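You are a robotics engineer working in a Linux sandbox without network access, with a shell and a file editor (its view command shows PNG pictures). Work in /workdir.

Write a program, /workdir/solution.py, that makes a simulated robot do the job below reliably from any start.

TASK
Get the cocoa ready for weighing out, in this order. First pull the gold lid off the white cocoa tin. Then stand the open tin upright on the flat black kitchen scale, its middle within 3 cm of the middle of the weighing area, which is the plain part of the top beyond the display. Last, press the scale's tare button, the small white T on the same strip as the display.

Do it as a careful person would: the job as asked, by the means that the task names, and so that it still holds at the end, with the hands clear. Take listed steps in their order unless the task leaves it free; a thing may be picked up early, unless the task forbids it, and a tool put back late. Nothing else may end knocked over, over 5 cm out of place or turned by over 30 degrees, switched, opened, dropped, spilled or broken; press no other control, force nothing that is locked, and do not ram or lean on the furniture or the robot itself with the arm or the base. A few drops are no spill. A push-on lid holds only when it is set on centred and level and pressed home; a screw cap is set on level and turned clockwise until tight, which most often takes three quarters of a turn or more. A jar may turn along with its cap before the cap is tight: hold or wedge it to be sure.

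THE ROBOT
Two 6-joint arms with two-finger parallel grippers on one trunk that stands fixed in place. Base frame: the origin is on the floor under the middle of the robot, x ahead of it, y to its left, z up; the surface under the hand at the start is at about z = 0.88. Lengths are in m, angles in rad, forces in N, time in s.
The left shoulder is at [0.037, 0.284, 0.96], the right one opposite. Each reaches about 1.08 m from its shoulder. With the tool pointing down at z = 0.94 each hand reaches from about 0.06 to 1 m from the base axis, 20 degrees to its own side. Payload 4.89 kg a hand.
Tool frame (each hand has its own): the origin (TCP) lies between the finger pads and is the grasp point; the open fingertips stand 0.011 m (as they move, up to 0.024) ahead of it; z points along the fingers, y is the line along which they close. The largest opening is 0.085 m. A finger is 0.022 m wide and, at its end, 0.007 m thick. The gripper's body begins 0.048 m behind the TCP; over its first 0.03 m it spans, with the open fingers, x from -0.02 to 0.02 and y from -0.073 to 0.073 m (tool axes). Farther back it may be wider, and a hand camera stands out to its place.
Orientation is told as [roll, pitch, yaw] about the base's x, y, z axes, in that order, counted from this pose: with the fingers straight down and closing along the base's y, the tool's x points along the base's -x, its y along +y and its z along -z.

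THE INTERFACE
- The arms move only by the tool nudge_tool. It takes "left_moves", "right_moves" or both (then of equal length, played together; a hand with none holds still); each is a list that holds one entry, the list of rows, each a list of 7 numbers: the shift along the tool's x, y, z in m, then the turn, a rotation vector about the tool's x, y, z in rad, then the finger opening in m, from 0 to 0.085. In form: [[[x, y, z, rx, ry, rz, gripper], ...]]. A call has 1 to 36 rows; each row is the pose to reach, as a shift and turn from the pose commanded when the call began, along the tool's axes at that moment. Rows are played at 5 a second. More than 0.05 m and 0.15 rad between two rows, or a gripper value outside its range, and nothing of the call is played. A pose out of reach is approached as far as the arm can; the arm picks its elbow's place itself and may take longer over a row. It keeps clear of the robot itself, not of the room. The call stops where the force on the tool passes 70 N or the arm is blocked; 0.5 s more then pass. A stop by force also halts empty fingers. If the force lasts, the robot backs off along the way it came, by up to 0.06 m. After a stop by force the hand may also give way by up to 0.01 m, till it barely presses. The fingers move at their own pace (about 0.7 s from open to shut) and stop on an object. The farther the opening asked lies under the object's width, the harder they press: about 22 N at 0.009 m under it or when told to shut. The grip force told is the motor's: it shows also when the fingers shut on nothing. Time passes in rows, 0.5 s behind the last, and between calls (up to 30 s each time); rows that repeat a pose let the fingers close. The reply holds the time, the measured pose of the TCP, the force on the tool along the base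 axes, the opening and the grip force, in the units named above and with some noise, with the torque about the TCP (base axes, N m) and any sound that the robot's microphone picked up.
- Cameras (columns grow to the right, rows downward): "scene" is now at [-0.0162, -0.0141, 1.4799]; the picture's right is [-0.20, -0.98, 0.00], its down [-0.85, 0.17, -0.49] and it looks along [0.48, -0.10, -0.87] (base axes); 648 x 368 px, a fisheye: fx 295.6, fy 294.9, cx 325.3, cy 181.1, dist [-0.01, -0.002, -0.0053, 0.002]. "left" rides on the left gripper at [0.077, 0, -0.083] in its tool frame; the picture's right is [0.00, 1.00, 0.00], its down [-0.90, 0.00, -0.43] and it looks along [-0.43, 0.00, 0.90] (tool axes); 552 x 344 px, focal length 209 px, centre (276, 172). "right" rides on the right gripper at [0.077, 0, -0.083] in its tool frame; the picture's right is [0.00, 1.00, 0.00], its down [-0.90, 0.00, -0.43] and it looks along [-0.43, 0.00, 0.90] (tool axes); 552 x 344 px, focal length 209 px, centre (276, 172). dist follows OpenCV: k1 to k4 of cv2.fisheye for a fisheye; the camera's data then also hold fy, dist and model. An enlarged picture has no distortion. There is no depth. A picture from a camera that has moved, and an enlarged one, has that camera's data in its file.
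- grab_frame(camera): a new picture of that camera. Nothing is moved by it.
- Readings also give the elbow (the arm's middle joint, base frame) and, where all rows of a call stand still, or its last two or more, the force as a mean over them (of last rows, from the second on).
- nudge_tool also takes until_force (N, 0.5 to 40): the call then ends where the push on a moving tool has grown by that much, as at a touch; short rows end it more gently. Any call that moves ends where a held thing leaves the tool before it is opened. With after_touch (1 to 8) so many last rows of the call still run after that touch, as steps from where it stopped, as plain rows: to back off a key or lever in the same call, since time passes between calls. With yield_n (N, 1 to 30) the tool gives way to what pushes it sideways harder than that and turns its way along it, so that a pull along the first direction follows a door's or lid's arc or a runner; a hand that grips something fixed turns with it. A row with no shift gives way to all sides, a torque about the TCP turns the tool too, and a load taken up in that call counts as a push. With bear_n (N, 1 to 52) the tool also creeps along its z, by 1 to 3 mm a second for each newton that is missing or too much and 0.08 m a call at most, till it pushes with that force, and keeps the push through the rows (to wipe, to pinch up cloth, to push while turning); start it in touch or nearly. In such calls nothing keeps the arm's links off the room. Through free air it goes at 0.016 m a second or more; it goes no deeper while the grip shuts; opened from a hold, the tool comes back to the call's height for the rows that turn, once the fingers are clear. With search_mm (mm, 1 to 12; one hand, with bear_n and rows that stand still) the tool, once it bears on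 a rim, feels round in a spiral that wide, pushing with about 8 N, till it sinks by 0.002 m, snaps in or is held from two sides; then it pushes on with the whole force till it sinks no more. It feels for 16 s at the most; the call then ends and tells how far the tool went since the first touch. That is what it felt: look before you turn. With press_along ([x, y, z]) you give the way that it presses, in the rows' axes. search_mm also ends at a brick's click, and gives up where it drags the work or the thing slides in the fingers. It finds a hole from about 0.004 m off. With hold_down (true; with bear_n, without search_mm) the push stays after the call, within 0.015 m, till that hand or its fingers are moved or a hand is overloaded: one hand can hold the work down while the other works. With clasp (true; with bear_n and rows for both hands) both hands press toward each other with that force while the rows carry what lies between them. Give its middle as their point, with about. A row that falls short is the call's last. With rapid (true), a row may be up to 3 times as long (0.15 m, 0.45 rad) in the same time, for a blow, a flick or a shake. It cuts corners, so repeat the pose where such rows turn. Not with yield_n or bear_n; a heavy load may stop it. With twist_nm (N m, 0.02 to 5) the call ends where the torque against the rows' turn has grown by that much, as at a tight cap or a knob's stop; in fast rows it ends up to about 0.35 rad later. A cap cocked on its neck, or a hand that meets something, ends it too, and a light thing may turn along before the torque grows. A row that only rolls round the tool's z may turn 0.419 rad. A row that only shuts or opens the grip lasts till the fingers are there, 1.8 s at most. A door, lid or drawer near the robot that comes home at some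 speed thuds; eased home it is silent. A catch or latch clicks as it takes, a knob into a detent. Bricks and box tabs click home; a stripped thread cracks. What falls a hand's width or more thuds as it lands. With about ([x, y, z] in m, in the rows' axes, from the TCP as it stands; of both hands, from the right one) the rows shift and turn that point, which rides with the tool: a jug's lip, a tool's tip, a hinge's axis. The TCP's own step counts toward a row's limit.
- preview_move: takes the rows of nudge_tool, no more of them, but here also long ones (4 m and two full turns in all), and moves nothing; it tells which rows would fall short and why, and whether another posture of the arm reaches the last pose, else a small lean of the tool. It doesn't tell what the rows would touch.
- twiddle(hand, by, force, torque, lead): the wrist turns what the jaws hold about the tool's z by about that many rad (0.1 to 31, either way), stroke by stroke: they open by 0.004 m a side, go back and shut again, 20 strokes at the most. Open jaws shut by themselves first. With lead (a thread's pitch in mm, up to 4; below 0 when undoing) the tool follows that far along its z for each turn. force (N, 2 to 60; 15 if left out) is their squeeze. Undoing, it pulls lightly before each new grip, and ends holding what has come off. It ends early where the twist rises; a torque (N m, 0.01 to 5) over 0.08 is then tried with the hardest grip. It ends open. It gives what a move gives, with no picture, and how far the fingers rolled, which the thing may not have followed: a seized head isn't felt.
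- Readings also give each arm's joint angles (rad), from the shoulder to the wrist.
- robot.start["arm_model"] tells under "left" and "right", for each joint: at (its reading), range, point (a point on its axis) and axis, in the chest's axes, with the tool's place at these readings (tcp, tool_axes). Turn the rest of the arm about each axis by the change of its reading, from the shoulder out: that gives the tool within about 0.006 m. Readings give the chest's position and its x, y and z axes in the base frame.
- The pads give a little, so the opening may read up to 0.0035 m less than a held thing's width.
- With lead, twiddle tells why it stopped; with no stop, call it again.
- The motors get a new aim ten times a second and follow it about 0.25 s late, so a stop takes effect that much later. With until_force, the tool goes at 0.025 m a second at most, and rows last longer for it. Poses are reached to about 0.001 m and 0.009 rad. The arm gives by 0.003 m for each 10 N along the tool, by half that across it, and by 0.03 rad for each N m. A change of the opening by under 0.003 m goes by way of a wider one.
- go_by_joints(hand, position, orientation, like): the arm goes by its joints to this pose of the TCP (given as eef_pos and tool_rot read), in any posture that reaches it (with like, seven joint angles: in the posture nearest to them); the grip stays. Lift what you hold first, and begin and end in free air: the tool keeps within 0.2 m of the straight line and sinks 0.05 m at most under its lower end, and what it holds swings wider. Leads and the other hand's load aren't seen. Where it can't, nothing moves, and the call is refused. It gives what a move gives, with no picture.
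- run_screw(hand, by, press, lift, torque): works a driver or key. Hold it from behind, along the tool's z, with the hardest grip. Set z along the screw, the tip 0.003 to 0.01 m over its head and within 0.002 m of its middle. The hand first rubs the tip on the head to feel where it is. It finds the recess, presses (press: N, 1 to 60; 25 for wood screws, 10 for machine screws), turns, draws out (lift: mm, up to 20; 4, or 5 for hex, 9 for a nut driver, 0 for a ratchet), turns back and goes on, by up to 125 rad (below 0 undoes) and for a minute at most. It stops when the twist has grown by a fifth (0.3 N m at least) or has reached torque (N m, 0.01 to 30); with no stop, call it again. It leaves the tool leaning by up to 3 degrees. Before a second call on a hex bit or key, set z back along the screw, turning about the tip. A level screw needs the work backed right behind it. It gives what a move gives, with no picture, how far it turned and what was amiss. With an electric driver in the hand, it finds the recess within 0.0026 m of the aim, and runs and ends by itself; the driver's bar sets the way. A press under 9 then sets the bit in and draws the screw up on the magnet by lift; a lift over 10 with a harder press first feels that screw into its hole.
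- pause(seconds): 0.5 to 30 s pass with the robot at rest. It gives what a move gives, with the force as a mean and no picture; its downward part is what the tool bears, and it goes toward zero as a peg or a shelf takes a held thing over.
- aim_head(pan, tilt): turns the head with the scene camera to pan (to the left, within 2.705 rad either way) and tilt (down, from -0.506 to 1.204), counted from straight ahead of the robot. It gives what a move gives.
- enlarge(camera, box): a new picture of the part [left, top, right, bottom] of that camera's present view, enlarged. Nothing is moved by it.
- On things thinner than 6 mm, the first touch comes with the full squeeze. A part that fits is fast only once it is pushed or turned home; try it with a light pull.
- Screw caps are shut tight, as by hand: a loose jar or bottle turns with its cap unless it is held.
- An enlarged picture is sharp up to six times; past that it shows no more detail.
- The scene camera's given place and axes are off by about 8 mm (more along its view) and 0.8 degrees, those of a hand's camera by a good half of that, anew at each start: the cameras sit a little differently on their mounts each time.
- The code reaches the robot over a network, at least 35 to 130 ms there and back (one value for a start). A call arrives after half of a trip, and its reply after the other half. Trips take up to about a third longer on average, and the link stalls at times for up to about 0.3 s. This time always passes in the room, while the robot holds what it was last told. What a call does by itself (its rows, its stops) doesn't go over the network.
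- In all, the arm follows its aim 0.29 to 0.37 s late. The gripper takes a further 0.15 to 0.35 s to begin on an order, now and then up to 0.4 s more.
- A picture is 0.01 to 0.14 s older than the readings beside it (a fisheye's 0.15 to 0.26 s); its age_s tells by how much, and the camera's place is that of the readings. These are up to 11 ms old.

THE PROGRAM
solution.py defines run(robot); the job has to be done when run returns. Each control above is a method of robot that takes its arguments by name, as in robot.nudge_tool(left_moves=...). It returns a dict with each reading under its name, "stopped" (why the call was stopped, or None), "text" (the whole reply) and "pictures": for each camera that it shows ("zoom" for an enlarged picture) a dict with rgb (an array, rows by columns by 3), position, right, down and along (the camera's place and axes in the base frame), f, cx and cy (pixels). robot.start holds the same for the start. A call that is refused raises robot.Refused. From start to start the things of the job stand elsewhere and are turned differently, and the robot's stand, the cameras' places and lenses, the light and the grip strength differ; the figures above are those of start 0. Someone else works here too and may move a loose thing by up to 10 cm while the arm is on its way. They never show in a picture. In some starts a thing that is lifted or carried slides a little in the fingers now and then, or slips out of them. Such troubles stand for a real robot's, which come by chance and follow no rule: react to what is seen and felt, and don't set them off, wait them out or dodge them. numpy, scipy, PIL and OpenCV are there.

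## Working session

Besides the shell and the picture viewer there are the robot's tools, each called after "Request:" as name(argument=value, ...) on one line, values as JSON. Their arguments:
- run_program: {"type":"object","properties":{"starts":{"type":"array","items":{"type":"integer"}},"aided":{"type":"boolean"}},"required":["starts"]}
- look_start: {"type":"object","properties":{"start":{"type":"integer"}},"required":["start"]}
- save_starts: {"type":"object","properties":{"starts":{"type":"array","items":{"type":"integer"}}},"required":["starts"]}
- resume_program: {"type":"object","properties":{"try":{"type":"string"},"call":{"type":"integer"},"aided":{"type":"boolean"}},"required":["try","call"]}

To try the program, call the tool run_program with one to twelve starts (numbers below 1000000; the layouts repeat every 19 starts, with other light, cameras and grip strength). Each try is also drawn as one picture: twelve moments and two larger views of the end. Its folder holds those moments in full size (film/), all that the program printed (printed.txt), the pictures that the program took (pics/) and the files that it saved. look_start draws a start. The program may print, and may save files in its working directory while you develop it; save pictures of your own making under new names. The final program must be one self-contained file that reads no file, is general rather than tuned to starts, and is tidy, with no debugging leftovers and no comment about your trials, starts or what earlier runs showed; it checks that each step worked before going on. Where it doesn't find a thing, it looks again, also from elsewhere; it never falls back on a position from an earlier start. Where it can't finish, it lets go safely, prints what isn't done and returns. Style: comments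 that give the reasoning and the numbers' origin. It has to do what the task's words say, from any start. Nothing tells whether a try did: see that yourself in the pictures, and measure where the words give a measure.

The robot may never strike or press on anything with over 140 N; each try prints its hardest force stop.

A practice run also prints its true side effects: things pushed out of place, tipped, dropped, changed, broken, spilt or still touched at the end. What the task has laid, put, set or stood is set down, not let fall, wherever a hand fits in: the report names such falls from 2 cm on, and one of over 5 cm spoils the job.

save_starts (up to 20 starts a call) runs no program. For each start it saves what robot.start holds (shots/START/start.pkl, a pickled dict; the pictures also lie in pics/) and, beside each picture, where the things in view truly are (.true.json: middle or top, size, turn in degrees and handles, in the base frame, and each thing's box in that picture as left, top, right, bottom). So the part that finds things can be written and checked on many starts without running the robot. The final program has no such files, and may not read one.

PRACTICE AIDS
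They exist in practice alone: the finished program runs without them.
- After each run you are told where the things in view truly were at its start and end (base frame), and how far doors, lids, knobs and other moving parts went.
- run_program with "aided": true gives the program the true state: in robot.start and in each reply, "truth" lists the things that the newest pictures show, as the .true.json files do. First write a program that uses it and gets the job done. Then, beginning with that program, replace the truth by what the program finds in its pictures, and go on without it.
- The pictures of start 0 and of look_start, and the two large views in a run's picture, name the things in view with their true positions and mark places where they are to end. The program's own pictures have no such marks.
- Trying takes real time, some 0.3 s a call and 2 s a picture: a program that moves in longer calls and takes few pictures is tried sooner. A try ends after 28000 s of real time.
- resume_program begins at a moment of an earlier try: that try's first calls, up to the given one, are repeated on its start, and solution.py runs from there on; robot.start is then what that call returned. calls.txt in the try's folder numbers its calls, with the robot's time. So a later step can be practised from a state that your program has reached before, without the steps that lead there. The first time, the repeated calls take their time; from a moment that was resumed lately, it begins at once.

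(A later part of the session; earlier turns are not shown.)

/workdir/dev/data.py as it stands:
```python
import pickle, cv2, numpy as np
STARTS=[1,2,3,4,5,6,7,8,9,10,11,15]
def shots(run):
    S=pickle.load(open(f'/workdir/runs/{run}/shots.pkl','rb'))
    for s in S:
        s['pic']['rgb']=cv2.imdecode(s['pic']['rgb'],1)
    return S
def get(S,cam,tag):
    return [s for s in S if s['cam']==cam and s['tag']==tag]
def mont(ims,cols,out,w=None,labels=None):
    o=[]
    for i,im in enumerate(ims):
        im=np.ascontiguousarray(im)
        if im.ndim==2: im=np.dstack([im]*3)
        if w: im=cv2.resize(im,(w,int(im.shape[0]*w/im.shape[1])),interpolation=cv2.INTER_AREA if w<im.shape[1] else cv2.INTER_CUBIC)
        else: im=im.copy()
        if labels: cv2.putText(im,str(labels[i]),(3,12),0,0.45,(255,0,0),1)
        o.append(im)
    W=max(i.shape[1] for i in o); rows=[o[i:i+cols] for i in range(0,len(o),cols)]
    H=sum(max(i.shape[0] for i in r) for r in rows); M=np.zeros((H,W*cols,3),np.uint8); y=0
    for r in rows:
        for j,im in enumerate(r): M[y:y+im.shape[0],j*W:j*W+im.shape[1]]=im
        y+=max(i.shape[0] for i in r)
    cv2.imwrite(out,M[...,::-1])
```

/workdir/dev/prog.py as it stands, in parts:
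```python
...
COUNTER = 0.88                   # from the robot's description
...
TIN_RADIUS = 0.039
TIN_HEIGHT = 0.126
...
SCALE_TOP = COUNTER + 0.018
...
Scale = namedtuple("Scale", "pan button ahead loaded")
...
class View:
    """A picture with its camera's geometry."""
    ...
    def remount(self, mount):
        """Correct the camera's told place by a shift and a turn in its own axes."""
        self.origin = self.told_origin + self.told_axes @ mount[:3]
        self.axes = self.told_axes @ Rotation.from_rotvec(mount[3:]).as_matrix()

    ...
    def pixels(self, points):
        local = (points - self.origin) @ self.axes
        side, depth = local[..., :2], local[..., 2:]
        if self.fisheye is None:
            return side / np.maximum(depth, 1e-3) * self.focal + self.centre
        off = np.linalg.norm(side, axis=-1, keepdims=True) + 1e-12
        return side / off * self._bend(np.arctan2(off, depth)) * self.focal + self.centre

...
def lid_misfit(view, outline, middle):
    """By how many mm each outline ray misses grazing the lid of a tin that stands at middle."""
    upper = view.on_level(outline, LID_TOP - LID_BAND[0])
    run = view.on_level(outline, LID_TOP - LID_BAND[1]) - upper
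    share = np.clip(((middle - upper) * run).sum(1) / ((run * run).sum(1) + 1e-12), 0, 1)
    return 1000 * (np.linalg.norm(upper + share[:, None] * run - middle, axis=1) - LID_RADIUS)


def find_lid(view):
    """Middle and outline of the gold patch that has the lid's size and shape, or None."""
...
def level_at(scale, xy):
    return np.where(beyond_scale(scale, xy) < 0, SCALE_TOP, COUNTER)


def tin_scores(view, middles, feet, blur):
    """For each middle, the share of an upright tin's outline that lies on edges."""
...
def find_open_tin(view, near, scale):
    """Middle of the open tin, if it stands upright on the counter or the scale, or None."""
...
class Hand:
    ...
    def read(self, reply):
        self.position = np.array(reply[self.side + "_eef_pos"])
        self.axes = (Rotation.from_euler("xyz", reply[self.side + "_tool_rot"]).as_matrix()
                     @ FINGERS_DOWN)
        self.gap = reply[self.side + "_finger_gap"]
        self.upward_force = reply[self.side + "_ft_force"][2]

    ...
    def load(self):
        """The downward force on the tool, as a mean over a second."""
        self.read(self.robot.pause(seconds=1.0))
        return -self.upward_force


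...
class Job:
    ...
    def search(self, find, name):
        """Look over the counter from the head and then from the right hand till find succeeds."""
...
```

Request:
run_program(starts=[218,212,213,205])

```text
start 218: the program ran to its end; ended at 308 s after 167 calls; force stops 0; side effects: none; picture: runs/017_start218/film.png
truly, at the start (base frame, m): cocoa tin middle [0.45, 0.038, 0.943], turned 89.0 degrees; kitchen scale pan top [0.768, 0.185, 0.898], turned -90.0 degrees; kitchen scale tare button middle [0.664, 0.13, 0.899], slid to -0.0 (shut 0.0, open 0.002); lid middle [0.45, 0.038, 1.0], turned 89.0 degrees; microwave power dial middle [0.741, 0.376, 1.074], turned to 180.0 degrees (shut 0.0, open 180.0); microwave timer dial middle [0.741, 0.376, 0.977], turned to 0.0 degrees (shut 0.0, open 300.0); tea towel middle [0.563, 0.52, 0.883], its own corners [[0.449, 0.353, 0.881], [0.454, 0.355, 0.883], [0.453, 0.361, 0.884], [0.453, 0.366, 0.886]], 27% lying open; used plate middle [0.72, -0.075, 0.89], turned -90.0 degrees; mug middle [0.73, -0.25, 0.927], turned 180.0 degrees; kitchen scale middle [0.75, 0.185, 0.889], turned -90.0 degrees
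truly, at the end (base frame, m): cocoa tin middle [0.784, 0.179, 0.961], turned 95.0 degrees; kitchen scale pan top [0.768, 0.185, 0.898], turned -90.0 degrees; kitchen scale tare button middle [0.664, 0.13, 0.899], slid to -0.0 (shut 0.0, open 0.002); microwave power dial middle [0.741, 0.376, 1.074], turned to 180.0 degrees (shut 0.0, open 180.0); microwave timer dial middle [0.741, 0.376, 0.977], turned to 0.0 degrees (shut 0.0, open 300.0); crumb middle [0.536, 0.258, 0.883], turned -75.0 degrees; lid middle [0.584, -0.098, 0.889], turned 101.0 degrees; used plate middle [0.742, -0.079, 0.89], turned -90.0 degrees; crumb middle [0.532, 0.222, 0.883], turned -5.0 degrees; crumb middle [0.529, 0.214, 0.883], turned -45.0 degrees; crumb middle [0.524, 0.204, 0.882], turned 20.0 degrees; tea towel middle [0.563, 0.52, 0.883], its own corners [[0.449, 0.353, 0.881], [0.454, 0.355, 0.883], [0.453, 0.361, 0.884], [0.453, 0.366, 0.886]], 27% lying open; crumb middle [0.531, 0.188, 0.883], turned -66.0 degrees; used cup middle [0.845, 0.045, 0.92], turned 70.0 degrees; crumb middle [0.539, 0.156, 0.882], turned 78.0 degrees; mug middle [0.73, -0.25, 0.927], turned 180.0 degrees
truly, parts that move: kitchen scale tare button slides from 0 (shut) to 2 (open) mm: -0 at the start, -0 to 1.5 on the way, -0 at the end; microwave power dial turns from 0 (shut) to 180 (open) degrees: 180 at the start, 180 to 180 on the way, 180 at the end; microwave timer dial turns from 0 (shut) to 300 (open) degrees: 0 at the start, 0 to 0 on the way, 0 at the end; microwave door turns from 0 (shut) to 100 (open) degrees: 0 at the start, 0 to 0 on the way, 0 at the end; dial turns from 0 (shut) to 355 (open) degrees: 0 at the start, 0 to 0 on the way, 0 at the end; top drawer slides from 0 (shut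) to 475 (open) mm: 0 at the start, 0 to 0 on the way, 0 at the end; second drawer slides from 0 (shut) to 475 (open) mm: 0 at the start, 0 to 0 on the way, 0 at the end; kettle switch turns from 0 (shut) to 14 (open) degrees: 0 at the start, 0 to 0 on the way, 0 at the end
Taking a new grip: the tin has slid down in the fingers.
Done: the open tin stands on the scale, and the scale is tared.

start 212: the program ran to its end; ended at 124 s after 67 calls; force stops 0; side effects: none; picture: runs/017_start212/film.png
truly, at the start (base frame, m): cocoa tin middle [0.493, 0.092, 0.943], turned -151.0 degrees; kitchen scale pan top [0.818, 0.185, 0.898], turned -90.0 degrees; kitchen scale tare button middle [0.714, 0.13, 0.899], slid to -0.0 (shut 0.0, open 0.002); microwave power dial middle [0.791, 0.376, 1.074], turned to 180.0 degrees (shut 0.0, open 180.0); microwave timer dial middle [0.791, 0.376, 0.977], turned to 0.0 degrees (shut 0.0, open 300.0); lid middle [0.493, 0.092, 1.0], turned -151.0 degrees; tea towel middle [0.613, 0.52, 0.883], its own corners [[0.499, 0.353, 0.881], [0.504, 0.355, 0.883], [0.503, 0.361, 0.884], [0.503, 0.366, 0.886]], 27% lying open; microwave door middle [0.818, 0.606, 1.021], turned to 0.0 degrees (shut 0.0, open 100.0); kitchen scale middle [0.8, 0.185, 0.889], turned -90.0 degrees
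truly, at the end (base frame, m): 
truly, parts that move: kitchen scale tare button slides from 0 (shut) to 2 (open) mm: -0 at the start, -0 to -0 on the way, -0 at the end; microwave power dial turns from 0 (shut) to 180 (open) degrees: 180 at the start, 180 to 180 on the way, 180 at the end; microwave timer dial turns from 0 (shut) to 300 (open) degrees: 0 at the start, 0 to 0 on the way, 0 at the end; microwave door turns from 0 (shut) to 100 (open) degrees: 0 at the start, 0 to 0 on the way, 0 at the end; top drawer slides from 0 (shut) to 475 (open) mm: 0 at the start, 0 to 0 on the way, 0 at the end; second drawer slides from 0 (shut) to 475 (open) mm: 0 at the start, 0 to 0 on the way, 0 at the end; kettle switch turns from 0 (shut) to 14 (open) degrees: 0 at the start, 0 to 0 on the way, 0 at the end; kettle lid turns from 0 (shut) to 82 (open) degrees: -0 at the start, -0 to -0 on the way, -0 at the end
Not done: pull the lid off, stand the tin on the scale, press the tare button. Reason: the lid found no place to lie.

start 213: the program ran to its end; ended at 94 s after 53 calls; force stops 0; side effects: none; picture: runs/017_start213/film.png
truly, at the start (base frame, m): cocoa tin middle [0.483, 0.021, 0.943], turned -92.0 degrees; kitchen scale pan top [0.718, 0.185, 0.898], turned -90.0 degrees; kitchen scale tare button middle [0.614, 0.13, 0.899], slid to -0.0 (shut 0.0, open 0.002); microwave power dial middle [0.691, 0.376, 1.074], turned to 180.0 degrees (shut 0.0, open 180.0); lid middle [0.483, 0.021, 1.0], turned -92.0 degrees; microwave timer dial middle [0.691, 0.376, 0.977], turned to 0.0 degrees (shut 0.0, open 300.0); tea towel middle [0.513, 0.52, 0.883], its own corners [[0.399, 0.353, 0.881], [0.404, 0.355, 0.883], [0.403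, 0.361, 0.884], [0.403, 0.366, 0.886]], 27% lying open; microwave door middle [0.718, 0.606, 1.021], turned to 0.0 degrees (shut 0.0, open 100.0); used plate middle [0.67, -0.075, 0.89], turned -90.0 degrees; mug middle [0.68, -0.25, 0.927], turned 180.0 degrees; kitchen scale middle [0.7, 0.185, 0.889], turned -90.0 degrees; dial middle [0.9, 0.55, 1.198], turned to 0.0 degrees (shut 0.0, open 355.0); kitchen timer middle [0.9, 0.55, 1.167], turned -90.0 degrees
truly, at the end (base frame, m): cocoa tin middle [0.516, 0.115, 0.943], turned -79.0 degrees; kitchen scale pan top [0.718, 0.185, 0.898], turned -90.0 degrees; kitchen scale tare button middle [0.614, 0.13, 0.899], slid to -0.0 (shut 0.0, open 0.002); lid middle [0.516, 0.115, 1.0], turned -79.0 degrees; crumb middle [0.482, 0.189, 0.883], turned -66.0 degrees; crumb middle [0.474, 0.204, 0.882], turned 20.0 degrees; crumb middle [0.459, 0.231, 0.883], turned -59.0 degrees; crumb middle [0.483, 0.222, 0.883], turned -4.0 degrees; kitchen scale middle [0.7, 0.185, 0.889], turned -90.0 degrees; used plate middle [0.67, -0.075, 0.89], turned -90.0 degrees; microwave power dial middle [0.691, 0.376, 1.074], turned to 180.0 degrees (shut 0.0, open 180.0); mug middle [0.68, -0.25, 0.927], turned 180.0 degrees; microwave timer dial middle [0.691, 0.376, 0.977], turned to 0.0 degrees (shut 0.0, open 300.0); used cup middle [0.795, 0.045, 0.92], turned 70.0 degrees; top drawer middle [0.562, -0.099, 0.761], slid to 0.0 (shut 0.0, open 0.475); teapot lid middle [0.875, -0.144, 1.009], turned -90.0 degrees
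truly, parts that move: kitchen scale tare button slides from 0 (shut) to 2 (open) mm: -0 at the start, -0 to -0 on the way, -0 at the end; microwave power dial turns from 0 (shut) to 180 (open) degrees: 180 at the start, 180 to 180 on the way, 180 at the end; microwave timer dial turns from 0 (shut) to 300 (open) degrees: 0 at the start, 0 to 0 on the way, 0 at the end; microwave door turns from 0 (shut) to 100 (open) degrees: 0 at the start, 0 to 0 on the way, 0 at the end; dial turns from 0 (shut) to 355 (open) degrees: 0 at the start, 0 to 0 on the way, 0 at the end; kettle switch turns from 0 (shut) to 14 (open) degrees: 0 at the start, 0 to 0 on the way, 0 at the end; top drawer slides from 0 (shut) to 475 (open) mm: 0 at the start, 0 to 0 on the way, 0 at the end; microwave turntable turns from 0 (shut) to 90 (open) degrees: 0 at the start, 0 to 0 on the way, 0 at the end
Not done: pull the lid off, stand the tin on the scale, press the tare button. Reason: there is no bare place for the lid.

start 205: the program ran to its end; ended at 296 s after 152 calls; force stops 0; side effects: none; picture: runs/017_start205/film.png
truly, at the start (base frame, m): cocoa tin middle [0.404, -0.173, 0.943], turned -83.0 degrees; kitchen scale pan top [0.718, 0.085, 0.898], turned -90.0 degrees; kitchen scale tare button middle [0.614, 0.03, 0.899], slid to -0.0 (shut 0.0, open 0.002); lid middle [0.404, -0.173, 1.0], turned -83.0 degrees; microwave power dial middle [0.69, 0.276, 1.074], turned to 180.0 degrees (shut 0.0, open 180.0); mug middle [0.68, -0.35, 0.927], turned 180.0 degrees; used plate middle [0.67, -0.175, 0.89], turned -90.0 degrees; microwave timer dial middle [0.69, 0.276, 0.977], turned to 0.0 degrees (shut 0.0, open 300.0); teapot lid middle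 [0.875, -0.244, 1.009], turned -90.0 degrees; worn sponge middle [0.782, -0.365, 0.892]; dish brush middle [0.728, -0.455, 0.9], turned 0.0 degrees; kitchen scale middle [0.7, 0.085, 0.889], turned -90.0 degrees; teapot middle [0.875, -0.24, 0.939], turned -90.0 degrees; tea towel middle [0.513, 0.42, 0.883], its own corners [[0.399, 0.253, 0.881], [0.404, 0.255, 0.883], [0.403, 0.261, 0.884], [0.403, 0.266, 0.886]], 27% lying open; used cup middle [0.795, -0.055, 0.92], turned 70.0 degrees; top drawer middle [0.562, -0.199, 0.761], slid to 0.0 (shut 0.0, open 0.475)
truly, at the end (base frame, m): cocoa tin middle [0.721, 0.082, 0.961], turned -74.0 degrees; kitchen scale pan top [0.718, 0.085, 0.898], turned -90.0 degrees; kitchen scale tare button middle [0.614, 0.03, 0.899], slid to -0.0 (shut 0.0, open 0.002); microwave power dial middle [0.69, 0.276, 1.074], turned to 180.0 degrees (shut 0.0, open 180.0); microwave timer dial middle [0.69, 0.276, 0.977], turned to 0.0 degrees (shut 0.0, open 300.0); crumb middle [0.486, 0.158, 0.883], turned -75.0 degrees; used plate middle [0.67, -0.175, 0.89], turned -90.0 degrees; crumb middle [0.483, 0.122, 0.883], turned -4.0 degrees; crumb middle [0.494, 0.108, 0.883], turned -23.0 degrees; crumb middle [0.474, 0.104, 0.882], turned 20.0 degrees; crumb middle [0.482, 0.089, 0.883], turned -66.0 degrees; tea towel middle [0.513, 0.42, 0.883], its own corners [[0.399, 0.253, 0.881], [0.404, 0.255, 0.883], [0.403, 0.261, 0.884], [0.403, 0.266, 0.886]], 27% lying open; crumb middle [0.491, 0.057, 0.882], turned 77.0 degrees; used cup middle [0.795, -0.055, 0.92], turned 70.0 degrees; mug middle [0.68, -0.35, 0.927], turned 180.0 degrees; teapot lid middle [0.875, -0.244, 1.009], turned -90.0 degrees
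truly, parts that move: kitchen scale tare button slides from 0 (shut) to 2 (open) mm: -0 at the start, -0 to 1.6 on the way, -0 at the end; microwave power dial turns from 0 (shut) to 180 (open) degrees: 180 at the start, 180 to 180 on the way, 180 at the end; microwave timer dial turns from 0 (shut) to 300 (open) degrees: 0 at the start, 0 to 0 on the way, 0 at the end; top drawer slides from 0 (shut) to 475 (open) mm: 0 at the start, 0 to 0 on the way, 0 at the end; microwave door turns from 0 (shut) to 100 (open) degrees: 0 at the start, 0 to 0 on the way, 0 at the end; dial turns from 0 (shut) to 355 (open) degrees: 0 at the start, 0 to 0 on the way, 0 at the end; microwave turntable turns from 0 (shut) to 90 (open) degrees: 0 at the start, 0 to 0 on the way, 0 at the end; second drawer slides from 0 (shut) to 475 (open) mm: 0 at the start, 0 to 0 on the way, 0 at the end
Taking a new grip: the tin has slid down in the fingers.
Done: the open tin stands on the scale, and the scale is tared.
```

```bash
cd /workdir && for s in 218 212 213; do echo == $s; sed -n '/FAULT done/,$p' runs/017_start$s/log.txt | grep -E "room|spots|lay_down|slide_off|FAULT|let_go|mouth" | cut -c1-200 | head -24; done; python - <<'E'
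import sys; sys.path.insert(0,'dev')
from data import *
ims=[];lab=[]
for s in (218,212,213):
    S=shots(f'017_start{s}')
    for x in S:
        if 'find_room' in x['tag']: ims.append(x['pic']['rgb']); lab.append(s)
mont(ims,2,'/tmp/m.png',labels=lab)
E
```

```text
== 218
FAULT done
46 r 87.9 pull_lid/find_room_for_lid/move [0.5506, -0.0212, 1.204] F [-0.5, -0.6, 0.1] gap 0.0854 0.0 
47 LOOK 12 right pull_lid/find_room_for_lid/look 
     free_spots [[0.4956, -0.072], [0.5162, -0.0216]]
FAULT drop_lid
61 r 116.9 lay_down_lid/lay_down_lid/move [0.5017, -0.0729, 1.0357] F [0.3, 0.3, 0.0] gap 0.085 33.9 
62 r 119.0 lay_down_lid/lay_down_lid/move [0.5055, -0.07, 0.9199] F [0.3, 0.0, -0.9] gap 0.085 33.9 
63 r 121.4 lay_down_lid/lay_down_lid/feel [0.5033, -0.0744, 0.8938] F [0.7, 0.5, 0.9] gap 0.085 33.8 ['stopped in row 9 (right hand): the force on the tool changed']
64 r 122.5 lay_down_lid/slide_off_lid/grip [0.5035, -0.075, 0.8935] F [0.4, 0.6, -0.3] gap 0.0855 0.2 
65 r 124.9 lay_down_lid/slide_off_lid/move [0.5418, -0.0857, 0.897] F [0.0, 1.1, -0.2] gap 0.0855 0.1 
66 r 126.6 slide_off_lid/rise/move [0.543, -0.086, 0.9179] F [-0.9, 0.4, -0.1] gap 0.0855 0.3 
67 r 128.1 lay_down_lid/slide_off_lid/grip [0.543, -0.086, 0.9179] F [-0.2, 0.3, -0.5] gap 0.0854 33.9 
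68 r 130.5 lay_down_lid/slide_off_lid/feel [0.5429, -0.086, 0.8941] F [1.3, 0.3, 0.9] gap 0.0854 33.9 ['stopped in row 9 (right hand): the force on the tool changed']
69 r 132.2 lay_down_lid/slide_off_lid/grip [0.5428, -0.086, 0.8941] F [-0.3, 0.0, 0.6] gap 0.0854 0.1 
70 r 134.6 lay_down_lid/slide_off_lid/move [0.5813, -0.0972, 0.8958] F [0.2, -0.2, -0.5] gap 0.0852 0.4 
71 r 136.3 slide_off_lid/rise/move [0.5817, -0.0977, 0.9184] F [0.0, 0.7, -0.6] gap 0.0852 0.1 
72 r 137.8 lay_down_lid/slide_off_lid/grip [0.5817, -0.0977, 0.9184] F [0.1, -0.1, 0.4] gap 0.0852 33.4 
73 r 140.2 lay_down_lid/slide_off_lid/feel [0.5819, -0.097, 0.8944] F [0.3, 0.9, 1.3] gap 0.0852 33.3 ['stopped in row 9 (right hand): the force on the tool changed']
74 r 141.3 lay_down_lid/slide_off_lid/grip [0.5819, -0.097, 0.8944] F [-0.1, -1.2, -0.1] gap 0.0852 0.2 
75 r 143.7 lay_down_lid/slide_off_lid/move [0.6192, -0.1081, 0.896] F [-1.0, -0.3, -1.2] gap 0.0852 0.0 
76 r 145.4 slide_off_lid/rise/move [0.6187, -0.1073, 0.9185] F [0.5, 0.5, -0.3] gap 0.0852 0.1 
77 r 146.9 lay_down_lid/slide_off_lid/grip [0.6187, -0.1073, 0.9185] F [-0.2, -0.4, -1.3] gap 0.07 0.0 
     lid_over_mouth None
FAULT drop_tin
== 212
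FAULT done
46 r 85.3 pull_lid/find_room_for_lid/move [0.6359, 0.0219, 1.1986] F [-0.3, -0.7, -0.3] gap 0.0852 0.1 
47 LOOK 12 right pull_lid/find_room_for_lid/look 
     free_spots [[0.5941, 0.0325]]
FAULT drop_lid
59 r 109.4 lay_down_lid/lay_down_lid/move [0.602, 0.0287, 1.0334] F [0.1, -0.4, -0.1] gap 0.0851 0.0 
60 r 111.4 lay_down_lid/lay_down_lid/move [0.6022, 0.0345, 0.9199] F [0.8, -0.2, -0.2] gap 0.0 17.1 
61 r 113.2 lay_down_lid/lay_down_lid/feel [0.6032, 0.0308, 0.9067] F [-0.4, 0.9, 0.4] gap 0.0 18.1 ['stopped in row 6 (right hand): the force on the tool changed']
62 r 114.8 lay_down_lid/rise/move [0.6046, 0.0307, 0.9736] F [0.0, 0.3, 0.3] gap 0.0 16.8 
63 r 116.7 let_go/rise/move [0.6049, 0.0296, 1.0685] F [0.0, -0.1, -0.7] gap 0.0 16.4 
64 l 118.3 let_go/tin_hangs_free/load [0.5583, 0.1682, 0.9408] F [0.5, -0.1, -0.1] gap 0.0773 27.4 
65 l 119.7 let_go/let_go_of_tin/grip [0.5583, 0.1682, 0.9409] F [-0.5, 1.2, -1.1] gap 0.0851 0.0 
66 l 122.2 let_go/let_go_of_tin/move [0.4762, 0.1751, 0.9409] F [0.5, 0.1, 0.4] gap 0.0851 0.0 
67 l 124.2 let_go_of_tin/rise/move [0.475, 0.1762, 1.0704] F [-0.5, -0.7, -0.5] gap 0.0851 0.1 
== 213
FAULT done
46 r 84.0 pull_lid/find_room_for_lid/move [0.5837, -0.0343, 1.1979] F [0.2, -0.1, -0.1] gap 0.085 0.1 
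47 LOOK 12 right pull_lid/find_room_for_lid/look 
     free_spots []
48 r 86.0 pull_lid/find_room_for_lid/move [0.5165, -0.0879, 1.1999] F [-0.2, 0.0, 0.7] gap 0.085 0.2 
49 LOOK 13 right pull_lid/find_room_for_lid/look 
     free_spots []
50 l 87.6 let_go/tin_hangs_free/load [0.5144, 0.1159, 0.9403] F [-0.4, -0.7, -1.1] gap 0.0771 30.2 
51 l 89.0 let_go/let_go_of_tin/grip [0.5145, 0.1159, 0.9403] F [-0.4, 0.4, 0.7] gap 0.085 0.0 
52 l 91.5 let_go/let_go_of_tin/move [0.4312, 0.1292, 0.9401] F [0.2, 0.5, 0.4] gap 0.085 0.2 
53 l 93.5 let_go_of_tin/rise/move [0.4306, 0.1292, 1.0708] F [-1.2, 0.0, -0.6] gap 0.085 0.0 
```

View /tmp/m.png

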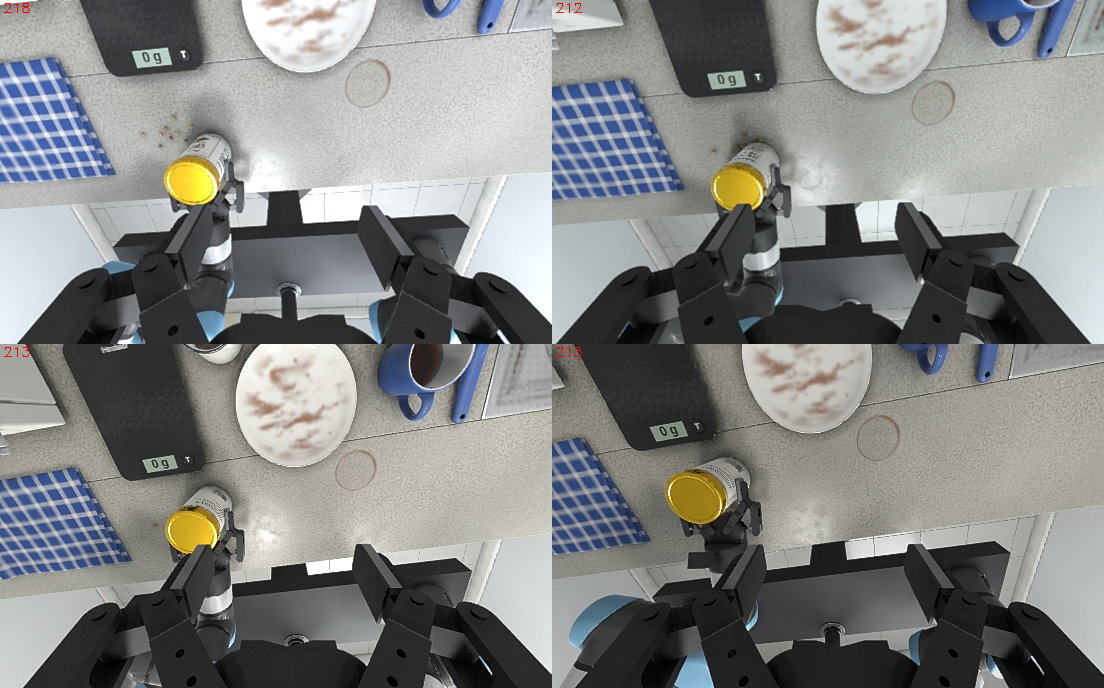

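```bash
cd /workdir && python - <<'E'
import json,glob,re,os,numpy as np,pickle
yaw={}
for s in range(19):
    f=glob.glob(f'shots/{s}/**/*scene.true.json',recursive=True)
    if not f: continue
    t=json.load(open(f[0])); t=t if isinstance(t,list) else t.get('things',t)
    for o in t:
        if o['name']=='lid': yaw[s]=o
print(yaw.get(0))
rows=[]
for d in sorted(glob.glob('runs/01[2-7]_start*')):
    if not os.path.exists(d+'/log.txt'): continue
    L=open(d+'/log.txt').read().split('\n')
    s=int(d.split('start')[1])
    g=[(l) for l in L if 'grip_lid/grip' in l]
    out=[re.search(r'gap (\S+) (\S+)',l).groups() for l in g]
    rise=[re.search(r'gap (\S+) (\S+)',l).groups() for l in L if 'pull_lid/rise' in l][:1]
    so=[re.search(r'gap (\S+) (\S+)',l).group(1) for l in L if 'slide_off_lid/grip' in l]
    f=[l for l in L if 'grip_lid/feel' in l]
    pos=[np.array(eval(re.search(r'\[.*?\]',l).group(0))) for l in f]
    y=[v for k,v in yaw.get(s%19,{}).items() if 'turn' in k or 'yaw' in k]
    print(d[5:],y,out,'after pop',rise,'off',so)
E
```

```text
{'name': 'lid', 'centre': [0.488, -0.166, 1.0], 'size': [0.086, 0.086, 0.018], 'yaw': -83.0, 'tilt': 0, 'foot_top_z': [0.991, 1.009], 'box': [327, 78, 362, 106]}
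012_start101 [13.0] [('0.0855', '26.8'), ('0.0853', '0.4'), ('0.0841', '29.3')] after pop [('0.0841', '29.9')] off ['0.0853', '0.0704']
012_start102 [99.0] [('0.0843', '28.6')] after pop [('0.0843', '29.0')] off ['0.0851', '0.0704']
013_start201 [72.0] [('0.0853', '44.8'), ('0.0853', '0.0'), ('0.0842', '44.4')] after pop [('0.0842', '44.2')] off ['0.0854', '0.0703']
013_start202 [-12.0] [('0.0841', '34.5')] after pop [('0.0841', '35.1')] off ['0.0853', '0.0705']
013_start203 [-170.0] [('0.085', '43.9'), ('0.0853', '0.0'), ('0.0853', '43.7')] after pop [('0.0853', '43.8')] off ['0.0853', '0.0704']
013_start204 [-89.0] [('0.084', '30.5')] after pop [('0.084', '30.5')] off ['0.0852', '0.0704']
013_start205 [-83.0] [('0.0859', '20.9'), ('0.0859', '0.3'), ('0.0842', '22.7')] after pop [('0.0842', '22.6')] off ['0.0852', '0.0701']
013_start206 [133.0] [('0.0849', '32.3'), ('0.0851', '0.1'), ('0.0851', '32.5')] after pop [('0.0851', '32.9')] off ['0.0851', '0.0703']
013_start207 [-80.0] [('0.0844', '41.7')] after pop [('0.0844', '41.9')] off ['0.0853', '0.0705']
013_start208 [-169.0] [('0.0856', '27.6'), ('0.0856', '0.2'), ('0.0844', '29.9')] after pop [('0.0844', '30.1')] off ['0.0853', '0.0703']
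014_start209 [-83.0] [('0.0855', '25.9'), ('0.0855', '0.1'), ('0.0847', '28.9')] after pop [('0.0847', '28.7')] off ['0.0851', '0.0706']
014_start210 [-1.0] [('0.0851', '20.4'), ('0.0851', '0.1'), ('0.0851', '20.8')] after pop [('0.0851', '21.4')] off ['0.0851', '0.0706']
014_start211 [-58.0] [('0.0859', '26.2'), ('0.0859', '0.4'), ('0.0843', '28.9')] after pop [('0.0843', '28.4')] off ['0.0851', '0.0702']
014_start212 [-151.0] [('0.0852', '28.1'), ('0.0852', '0.2'), ('0.0846', '27.6')] after pop [('0.0846', '27.7')] off ['0.0851', '0.0701']
014_start213 [-92.0] [('0.0855', '27.5'), ('0.0855', '0.1'), ('0.0847', '30.0')] after pop [('0.0847', '29.6')] off ['0.0853', '0.0705']
014_start214 [-23.0] [('0.0843', '41.4')] after pop [('0.0843', '41.6')] off ['0.085', '0.0702']
015_start215 [13.0] [('0.0852', '27.5'), ('0.0852', '0.1'), ('0.0848', '27.9')] after pop [('0.0848', '28.2')] off ['0.0852', '0.0703']
015_start216 [99.0] [('0.0849', '40.5'), ('0.0854', '0.0'), ('0.0854', '40.1')] after pop [('0.0854', '39.9')] off ['0.0854', '0.0704']
015_start217 [136.0] [('0.0843', '41.6')] after pop [('0.0843', '41.9')] off ['0.0852', '0.0703']
015_start218 [90.0] [] after pop [] off []
017_start205 [-83.0] [('0.0859', '21.0'), ('0.0859', '0.0'), ('0.0842', '22.6')] after pop [('0.0842', '22.7')] off ['0.0853', '0.0702']
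017_start212 [-151.0] [('0.0848', '27.8'), ('0.085', '0.3'), ('0.0847', '27.1')] after pop [('0.0847', '28.0')] off []
017_start213 [-92.0] [] after pop [] off []
017_start218 [90.0] [('0.0848', '38.1'), ('0.0852', '0.0'), ('0.0856', '34.5')] after pop [('0.0856', '33.9')] off ['0.0855', '0.0854', '0.0854', '0.0852', '0.0852', '0.07']
```

```bash
cd /workdir && sed -n '/FAULT drop_tin/,$p' runs/017_start218/log.txt | grep -vE "press_tare|LOOK|tin_scores|find_scale|watch_scale" | cut -c1-170 | head -64
```

```text
FAULT drop_tin
86 l 170.0 carry_to/carry_to/feel [0.5681, 0.1861, 0.9782] F [-1.2, 0.8, 1.9] gap 0.0812 0.1 ['stopped in row 8 (left hand): the force on the tool changed ']
87 l 171.6 carry_to/tin_hangs_free/load [0.5681, 0.186, 0.9781] F [-2.0, -0.1, 1.6] gap 0.0812 0.0 
88 l 172.9 stand_tin_on_scale/let_go_of_tin/grip [0.5679, 0.186, 0.978] F [-0.3, 0.4, -0.9] gap 0.0852 0.0 
89 l 175.4 stand_tin_on_scale/let_go_of_tin/move [0.485, 0.193, 0.9775] F [-0.2, -0.5, 0.8] gap 0.0852 0.1 
90 l 177.3 let_go_of_tin/rise/move [0.485, 0.1954, 1.0695] F [0.8, 0.8, -1.2] gap 0.0852 0.1 
91 l 178.8 hold_open_tin/stand_off/move [0.4573, 0.1948, 1.0706] F [0.7, -0.5, 0.6] gap 0.0852 0.0 
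     find_open_tin [0.5496, 0.1875]
93 l 180.6 hold_open_tin/stand_off/move [0.4405, 0.1959, 1.07] F [0.4, -0.3, -0.7] gap 0.0852 0.0 
     find_open_tin [0.5476, 0.1885]
95 l 187.2 hold_open_tin/reach_round_tin/feel [0.4663, 0.1921, 0.941] F [0.2, -0.8, 0.1] gap 0.0852 0.1 
96 l 188.8 hold_open_tin/reach_round_tin/move [0.4693, 0.1951, 0.9402] F [-0.2, -0.8, -0.2] gap 0.0852 0.0 
97 l 190.3 hold_open_tin/reach_round_tin/move [0.4674, 0.1963, 0.9402] F [-0.4, 0.1, -0.6] gap 0.0852 0.0 
98 l 191.8 hold_open_tin/reach_round_tin/move [0.4683, 0.1954, 0.9401] F [-0.2, 0.4, -0.2] gap 0.0852 0.1 
99 l 196.1 hold_open_tin/reach_round_tin/feel [0.5478, 0.1869, 0.9397] F [-0.9, 0.0, -0.1] gap 0.0852 0.0 
100 l 197.7 hold_open_tin/reach_round_tin/load [0.5478, 0.1869, 0.9397] F [0.5, 0.4, -0.4] gap 0.0852 0.0 
101 l 199.8 hold_open_tin/reach_round_tin/grip [0.5476, 0.1872, 0.9396] F [-0.5, 0.2, 0.6] gap 0.0775 37.6 
102 l 201.9 carry_tin/rise/move [0.548, 0.1878, 0.9782] F [0.7, -0.5, -3.0] gap 0.0775 37.2 
103 l 203.5 carry_tin/tin_hangs_free/load [0.548, 0.1878, 0.9782] F [-0.7, -0.2, -2.9] gap 0.0775 37.6 
104 l 205.4 carry_to/carry_to/feel [0.5675, 0.1853, 0.9775] F [-0.2, -0.6, -3.4] gap 0.0775 37.3 
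106 l 214.8 carry_to/carry_to/feel [0.7657, 0.1833, 0.9778] F [-0.9, 0.1, -2.5] gap 0.0775 37.5 
108 l 217.5 stand_tin_on_scale/carry_tin/feel [0.7669, 0.1827, 0.9575] F [0.2, 1.3, -3.0] gap 0.0773 37.1 ['stopped in row 9 (left hand): the force on the tool changed ']
109 l 219.1 stand_tin_on_scale/let_go_of_tin/grip [0.7669, 0.1827, 0.9578] F [-0.9, -0.1, 0.1] gap 0.0853 0.1 
110 l 221.6 stand_tin_on_scale/let_go_of_tin/move [0.6873, 0.2086, 0.9587] F [-0.3, -0.4, 0.4] gap 0.0853 0.0 
111 l 223.7 let_go_of_tin/rise/move [0.6869, 0.2087, 1.0865] F [0.2, 0.5, -0.2] gap 0.0853 0.1 
     find_open_tin [0.764, 0.1805]
     find_open_tin [0.7635, 0.1801]
FAULT recheck
133 l 252.7 hold_open_tin/stand_off/move [0.6626, 0.2173, 1.0869] F [0.3, 0.2, 1.0] gap 0.0853 0.1 
     find_open_tin [0.7529, 0.1852]
135 l 254.4 hold_open_tin/stand_off/move [0.6489, 0.2207, 1.0877] F [0.0, 0.0, 0.1] gap 0.0853 0.1 
     find_open_tin [0.7514, 0.1892]
137 l 261.1 hold_open_tin/reach_round_tin/feel [0.6774, 0.2171, 0.9588] F [0.1, -0.1, 0.1] gap 0.0853 0.1 
138 l 262.6 hold_open_tin/reach_round_tin/move [0.6756, 0.2145, 0.9586] F [0.5, 0.6, 0.5] gap 0.0853 0.1 
139 l 266.9 hold_open_tin/reach_round_tin/feel [0.7495, 0.1889, 0.9593] F [-0.4, 0.7, 1.0] gap 0.0853 0.0 
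140 l 268.5 hold_open_tin/reach_round_tin/load [0.7495, 0.1889, 0.9593] F [-0.2, -0.2, -0.8] gap 0.0853 0.0 
141 l 270.8 hold_open_tin/reach_round_tin/grip [0.7494, 0.189, 0.9594] F [-0.9, 0.8, -0.3] gap 0.0759 37.5 
142 l 272.5 carry_tin/rise/move [0.7505, 0.1897, 0.9778] F [-1.0, -0.8, -3.4] gap 0.0759 37.9 
143 l 274.1 carry_tin/tin_hangs_free/load [0.7505, 0.1897, 0.9778] F [-0.5, 0.2, -2.8] gap 0.0759 37.9 
144 l 275.9 carry_to/carry_to/feel [0.7679, 0.184, 0.978] F [-0.4, 0.9, -3.0] gap 0.0759 38.2 
146 l 278.5 stand_tin_on_scale/carry_tin/feel [0.7682, 0.1839, 0.9595] F [-0.1, 0.2, -1.8] gap 0.0759 37.5 ['stopped in row 9 (left hand): the force on the tool changed '
147 l 280.1 stand_tin_on_scale/let_go_of_tin/grip [0.7678, 0.1843, 0.9595] F [-0.2, 0.9, 1.1] gap 0.085 0.1 
148 l 282.6 stand_tin_on_scale/let_go_of_tin/move [0.6862, 0.2111, 0.9573] F [-0.5, -0.4, 0.2] gap 0.085 0.0 
149 l 284.7 let_go_of_tin/rise/move [0.689, 0.2106, 1.0884] F [0.6, 0.7, -0.7] gap 0.085 0.1 
     find_open_tin [0.7825, 0.1764]
     find_open_tin [0.784, 0.1762]
```

```bash
cd /workdir && cat > dev/t11.py <<'E'
import sys,re; sys.path.insert(0,'dev')
from data import *
exec(open('dev/prog.py').read())
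def outline(v,mid,foot):
    a=np.linspace(0,2*np.pi,60)
    return [v.pixels(np.c_[mid[0]+TIN_RADIUS*np.cos(a),mid[1]+TIN_RADIUS*np.sin(a),np.full(60,foot+h)]) for h in (0,TIN_HEIGHT)]
ims=[];lab=[]
for run in sys.argv[1:]:
    S=shots(run); L=open(f'runs/{run}/log.txt').read().split('\n')
    mount=np.zeros(6); cur=None
    for i,l in enumerate(L):
        m=re.match(r'\d+ LOOK (\d+) (\w+) (\S+)',l)
        if m: cur=(int(m.group(1)),m.group(2),m.group(3))
        if 'fit_mount' in l and cur[1]=='left': mount=np.array(eval(l.split('fit_mount')[1])[0]); print(run,'mount',mount)
        if 'find_open_tin' in l and cur[1]=='left' and 'None' not in l:
            mid=np.array(eval(l.split('find_open_tin')[1])); v=View(S[cur[0]]['pic'],mount)
            foot=SCALE_TOP if mid[0]>0.69 else COUNTER
            im=cv2.resize(S[cur[0]]['pic']['rgb'],None,fx=3,fy=3,interpolation=cv2.INTER_CUBIC)
            o=outline(v,mid,foot)
            for p in np.vstack(o): cv2.circle(im,tuple(int(x) for x in (p+.5)*3),1,(255,0,0),-1)
            c=((np.vstack(o).mean(0))*3).astype(int)
            ims.append(im[max(c[1]-230,0):c[1]+230,c[0]-170:c[0]+170]); lab.append(f'{run[-3:]} {mid} {L[i-1].split()[-1]}')
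mont(ims,4,'/tmp/m.png',labels=lab)
E
python dev/t11.py 017_start218 017_start205
```

```text
017_start218 mount [-0.0003 -0.0193  0.0149 -0.0729  0.0045 -0.0129]
017_start205 mount [-0.003   0.0021  0.0009 -0.0257 -0.0031  0.0014]
```

View /tmp/m.png

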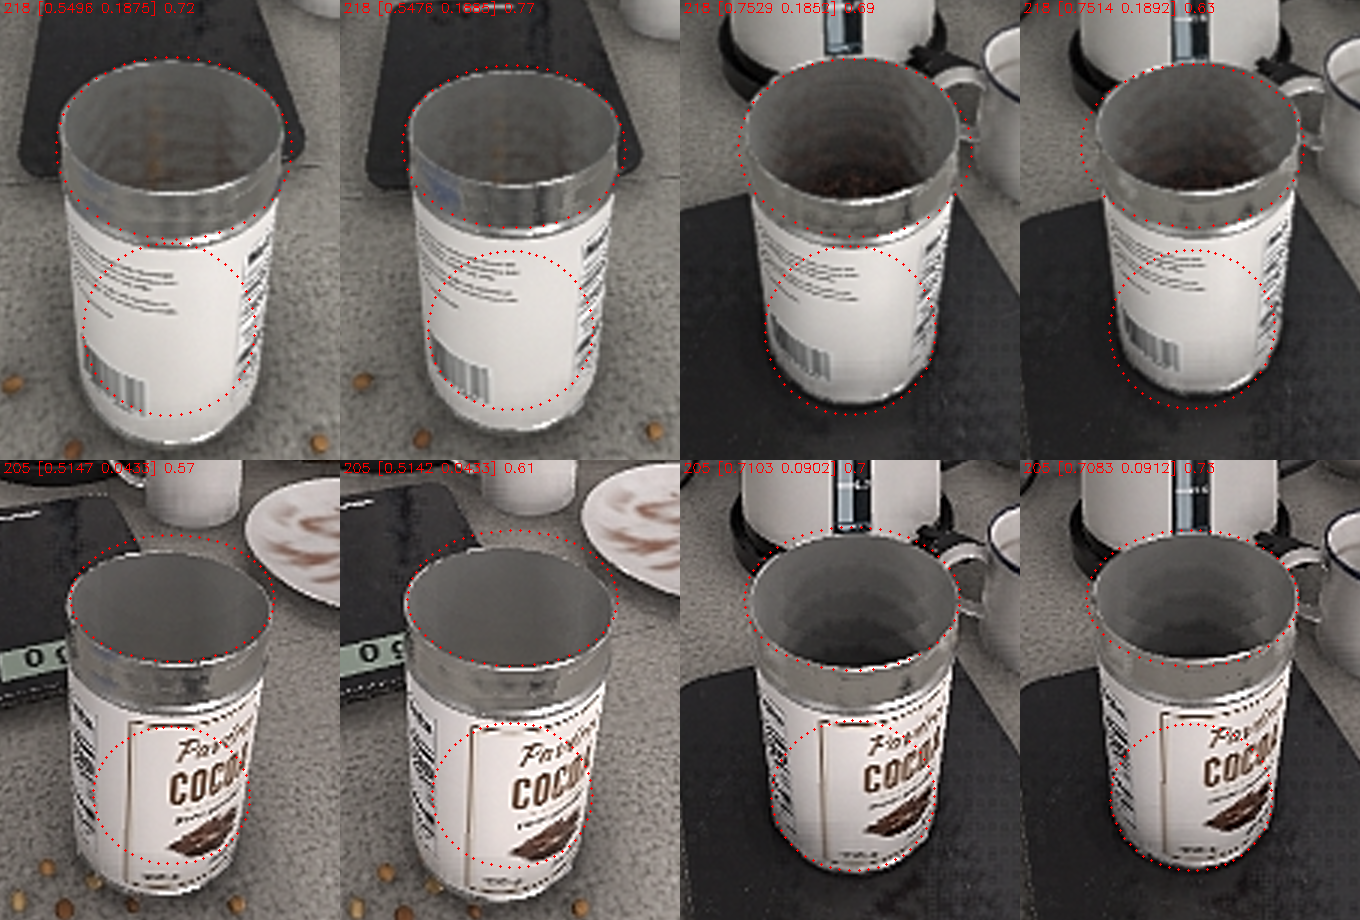

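```bash
cd /workdir && cat > dev/t12.py <<'E'
import sys,re,glob; sys.path.insert(0,'dev')
from data import *
exec(open('dev/prog.py').read())
def fit(view,outline,middle,spread):
    def res(x):
        view.remount(x); return np.r_[lid_misfit(view,outline,middle),x/spread]
    return least_squares(res,np.zeros(6),loss='soft_l1',x_scale=0.001).x
V={'full':np.r_[.003,.003,.007,.006,.006,.006],'shift':np.r_[.003,.003,.007,1e-5,1e-5,1e-5],'tight':np.r_[.003,.003,.007,.006,.006,.006]/6,'xy':np.r_[.003,.003,1e-5,1e-5,1e-5,1e-5]}
np.set_printoptions(precision=4,suppress=True,linewidth=200)
for d in sorted(glob.glob(sys.argv[1])):
    run=d.split('/')[1]; S=shots(run); L=open(f'runs/{run}/log.txt').read().split('\n'); M={}; sc=None
    for i,l in enumerate(L):
        m=re.match(r'\d+ LOOK (\d+) (\w+) (\S+)',l)
        if m: cur=(int(m.group(1)),m.group(2),m.group(3))
        if 'find_scale [' in l:
            r=eval(l.split('find_scale')[1]); sc=Scale(*map(np.array,r[:3]),r[3])
        if 'fit_mount' in l and cur[1]=='left':
            mid=np.array(eval(l.split('fit_mount')[1])[1]); v=View(S[cur[0]]['pic'],np.zeros(6)); o=find_lid(v)[1]
            M={k:fit(v,o,mid,s) for k,s in V.items()}
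        if 'find_open_tin' in l and cur[1]=='left' and 'None' not in l and M:
            mid=np.array(eval(l.split('find_open_tin')[1])); out=[]
            for k,mm in M.items():
                v=View(S[cur[0]]['pic'],mm); f=find_open_tin(v,mid,sc)
                out.append(f"{k} {f} {0 if f is None else tin_scores(v,f[None],level_at(sc,f[None]),1.0)[0]:.2f}")
            print(run,' | '.join(out))
E
python dev/t12.py 'runs/01[357]_start*'
```

```text
Traceback (most recent call last):
  File "/workdir/dev/t12.py", line 21, in <module>
    mid=np.array(eval(l.split('find_open_tin')[1])); out=[]
ValueError: setting an array element with a sequence. The requested array has an inhomogeneous shape after 1 dimensions. The detected shape was (2,) + inhomogeneous part.
```

```bash
cd /workdir && python dev/t12.py 'runs/01[57]_start*'
```

```text
015_start215 full [ 0.4131 -0.0986] 0.75 | shift [ 0.4156 -0.0991] 0.69 | tight [ 0.4156 -0.0991] 0.69 | xy [ 0.4156 -0.1016] 0.66
015_start215 full [ 0.4126 -0.0986] 0.82 | shift [ 0.4126 -0.0981] 0.71 | tight [ 0.4126 -0.0981] 0.72 | xy [ 0.4131 -0.0981] 0.66
015_start215 full [ 0.4438 -0.0232] 0.74 | shift [ 0.4463 -0.0227] 0.71 | tight [ 0.4463 -0.0227] 0.71 | xy [ 0.4468 -0.0232] 0.69
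015_start216 full [ 0.5163 -0.0209] 0.75 | shift [ 0.5178 -0.0224] 0.70 | tight [ 0.5178 -0.0224] 0.70 | xy [ 0.5208 -0.0219] 0.69
015_start216 full [ 0.5158 -0.0209] 0.81 | shift [ 0.5153 -0.0204] 0.75 | tight [ 0.5153 -0.0204] 0.75 | xy [ 0.5198 -0.0224] 0.72
015_start217 full [ 0.4644 -0.1077] 0.76 | shift [ 0.4669 -0.1082] 0.74 | tight [ 0.4669 -0.1082] 0.75 | xy [ 0.4669 -0.1077] 0.77
017_start205 full [0.5137 0.0448] 0.57 | shift [0.5047 0.0518] 0.67 | tight [0.5042 0.0518] 0.67 | xy [0.5047 0.0508] 0.66
017_start205 full [0.5142 0.0433] 0.60 | shift [0.5052 0.0513] 0.65 | tight [0.5047 0.0513] 0.65 | xy [0.5042 0.0513] 0.64
017_start205 full [0.7103 0.0902] 0.70 | shift [0.7108 0.0897] 0.67 | tight [0.7108 0.0897] 0.69 | xy [0.7098 0.0902] 0.72
017_start205 full [0.7093 0.0907] 0.73 | shift [0.7083 0.0912] 0.70 | tight [0.7078 0.0912] 0.70 | xy [0.7088 0.0897] 0.75
017_start218 full [0.5496 0.1875] 0.72 | shift [0.5471 0.189 ] 0.75 | tight [0.5471 0.188 ] 0.76 | xy [0.5406 0.189 ] 0.67
017_start218 full [0.5476 0.1885] 0.77 | shift [0.5461 0.19  ] 0.74 | tight [0.5461 0.19  ] 0.75 | xy [0.5401 0.189 ] 0.78
017_start218 full [0.7529 0.1852] 0.69 | shift [0.7639 0.1827] 0.59 | tight [0.7639 0.1832] 0.59 | xy [0.7574 0.1842] 0.78
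017_start218 full [0.7509 0.1897] 0.64 | shift [0.7634 0.1837] 0.61 | tight [0.7634 0.1842] 0.61 | xy [0.7559 0.1857] 0.79
```

```bash
cd /workdir && for d in runs/01[3-7]_start*; do [ -f $d/log.txt ] && { echo -n "${d:5} "; grep -A2 "LOOK.* left.*hold_closed" $d/log.txt | grep fit_mount | tail -1 | sed 's/.*fit_mount//' | tr '\n' ' '; echo; }; done; python - <<'E'
import sys,re; sys.path.insert(0,'dev')
from data import *
exec(open('dev/prog.py').read())
ims=[];lab=[]
for run,mid in (('017_start218',None),('014_start209',None),('014_start212',None),('017_start205',None)):
    S=shots(run); L=open(f'runs/{run}/log.txt').read()
    s=[s for s in S if s['cam']=='left'][0]; v=View(s['pic'],np.zeros(6)); o=find_lid(v)[1]
    im=cv2.resize(s['pic']['rgb'],None,fx=4,fy=4,interpolation=cv2.INTER_CUBIC)
    for p in o: cv2.circle(im,tuple(int(x) for x in (p+.5)*4),1,(255,0,0),-1)
    c=(o.mean(0)*4).astype(int); ims.append(im[c[1]-140:c[1]+160,c[0]-170:c[0]+170]); lab.append(run)
mont(ims,4,'/tmp/m.png',labels=lab)
E
```

```text
013_start201  [[-0.0033, -0.0003, 0.0, -0.0176, -0.0018, -0.0003], [0.5337, 0.0566], 0.3661] 
013_start202  [[0.0025, -0.0015, 0.0106, -0.0114, 0.0036, -0.0023], [0.5842, -0.0419], 0.229] 
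013_start203  [[0.0009, -0.0036, -0.0017, -0.0129, 0.002, -0.0017], [0.5617, 0.0069], 0.3046] 
013_start204  [[-0.0016, 0.001, 0.0002, -0.0223, -0.0034, 0.0027], [0.4623, -0.1222], 0.1981] 
013_start205  [[-0.0026, 0.0021, 0.0015, -0.0248, -0.0015, -0.0003], [0.4047, -0.1733], 0.1739] 
013_start206  [[-0.0013, -0.0065, 0.0085, -0.0295, 0.0011, -0.0034], [0.5555, -0.1733], 0.3543] 
013_start207  [[0.0008, -0.003, -0.0013, -0.0165, 0.0039, -0.0051], [0.4822, -0.0371], 0.3406] 
013_start208  [[-0.0014, -0.0035, 0.0056, -0.0289, 0.0008, -0.003], [0.4424, -0.051], 0.3213] 
014_start209  [[0.0007, -0.0005, 0.0118, -0.0302, 0.002, -0.002], [0.4878, -0.1649], 0.2759] 
014_start210  [[0.0004, -0.0071, 0.0049, -0.0248, -0.0001, 0.0007], [0.5582, -0.1578], 0.2312] 
014_start211  [[-0.0072, -0.0022, 0.0088, -0.0145, -0.002, -0.0007], [0.4928, -0.1626], 0.2766] 
014_start212  [[0.0007, -0.0005, 0.0092, -0.0277, -0.0016, 0.0036], [0.4922, 0.0924], 0.2923] 
014_start213  [[-0.0015, -0.0044, -0.0031, -0.0053, -0.0016, 0.0005], [0.4827, 0.0221], 0.2659] 
014_start214  [[-0.0043, -0.0002, 0.0046, -0.0216, -0.0042, 0.0021], [0.4748, -0.0889], 0.2248] 
015_start215  [[0.0019, 0.0016, -0.0032, -0.0192, -0.0006, 0.0035], [0.3989, -0.1929], 0.207] 
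015_start216  [[-0.0012, 0.0002, -0.0043, -0.0246, -0.002, 0.0014], [0.4874, -0.1998], 0.1537] 
015_start217  [[0.0012, -0.0009, 0.0016, -0.0168, 0.0036, -0.0039], [0.4264, -0.1727], 0.2405] 
015_start218 
017_start205  [[-0.003, 0.0021, 0.0009, -0.0257, -0.0031, 0.0014], [0.3871, -0.2707], 0.1569] 
017_start212  [[-0.0011, -0.0004, 0.0105, -0.0256, 0.0008, -0.0028], [0.5572, 0.1692], 0.2212] 
017_start213  [[-0.0017, -0.0038, -0.0012, -0.0049, -0.0002, -0.0017], [0.5159, 0.1177], 0.2647] 
017_start218  [[-0.0003, -0.0193, 0.0149, -0.0729, 0.0045, -0.0129], [0.4774, 0.1262], 0.3941] 
```

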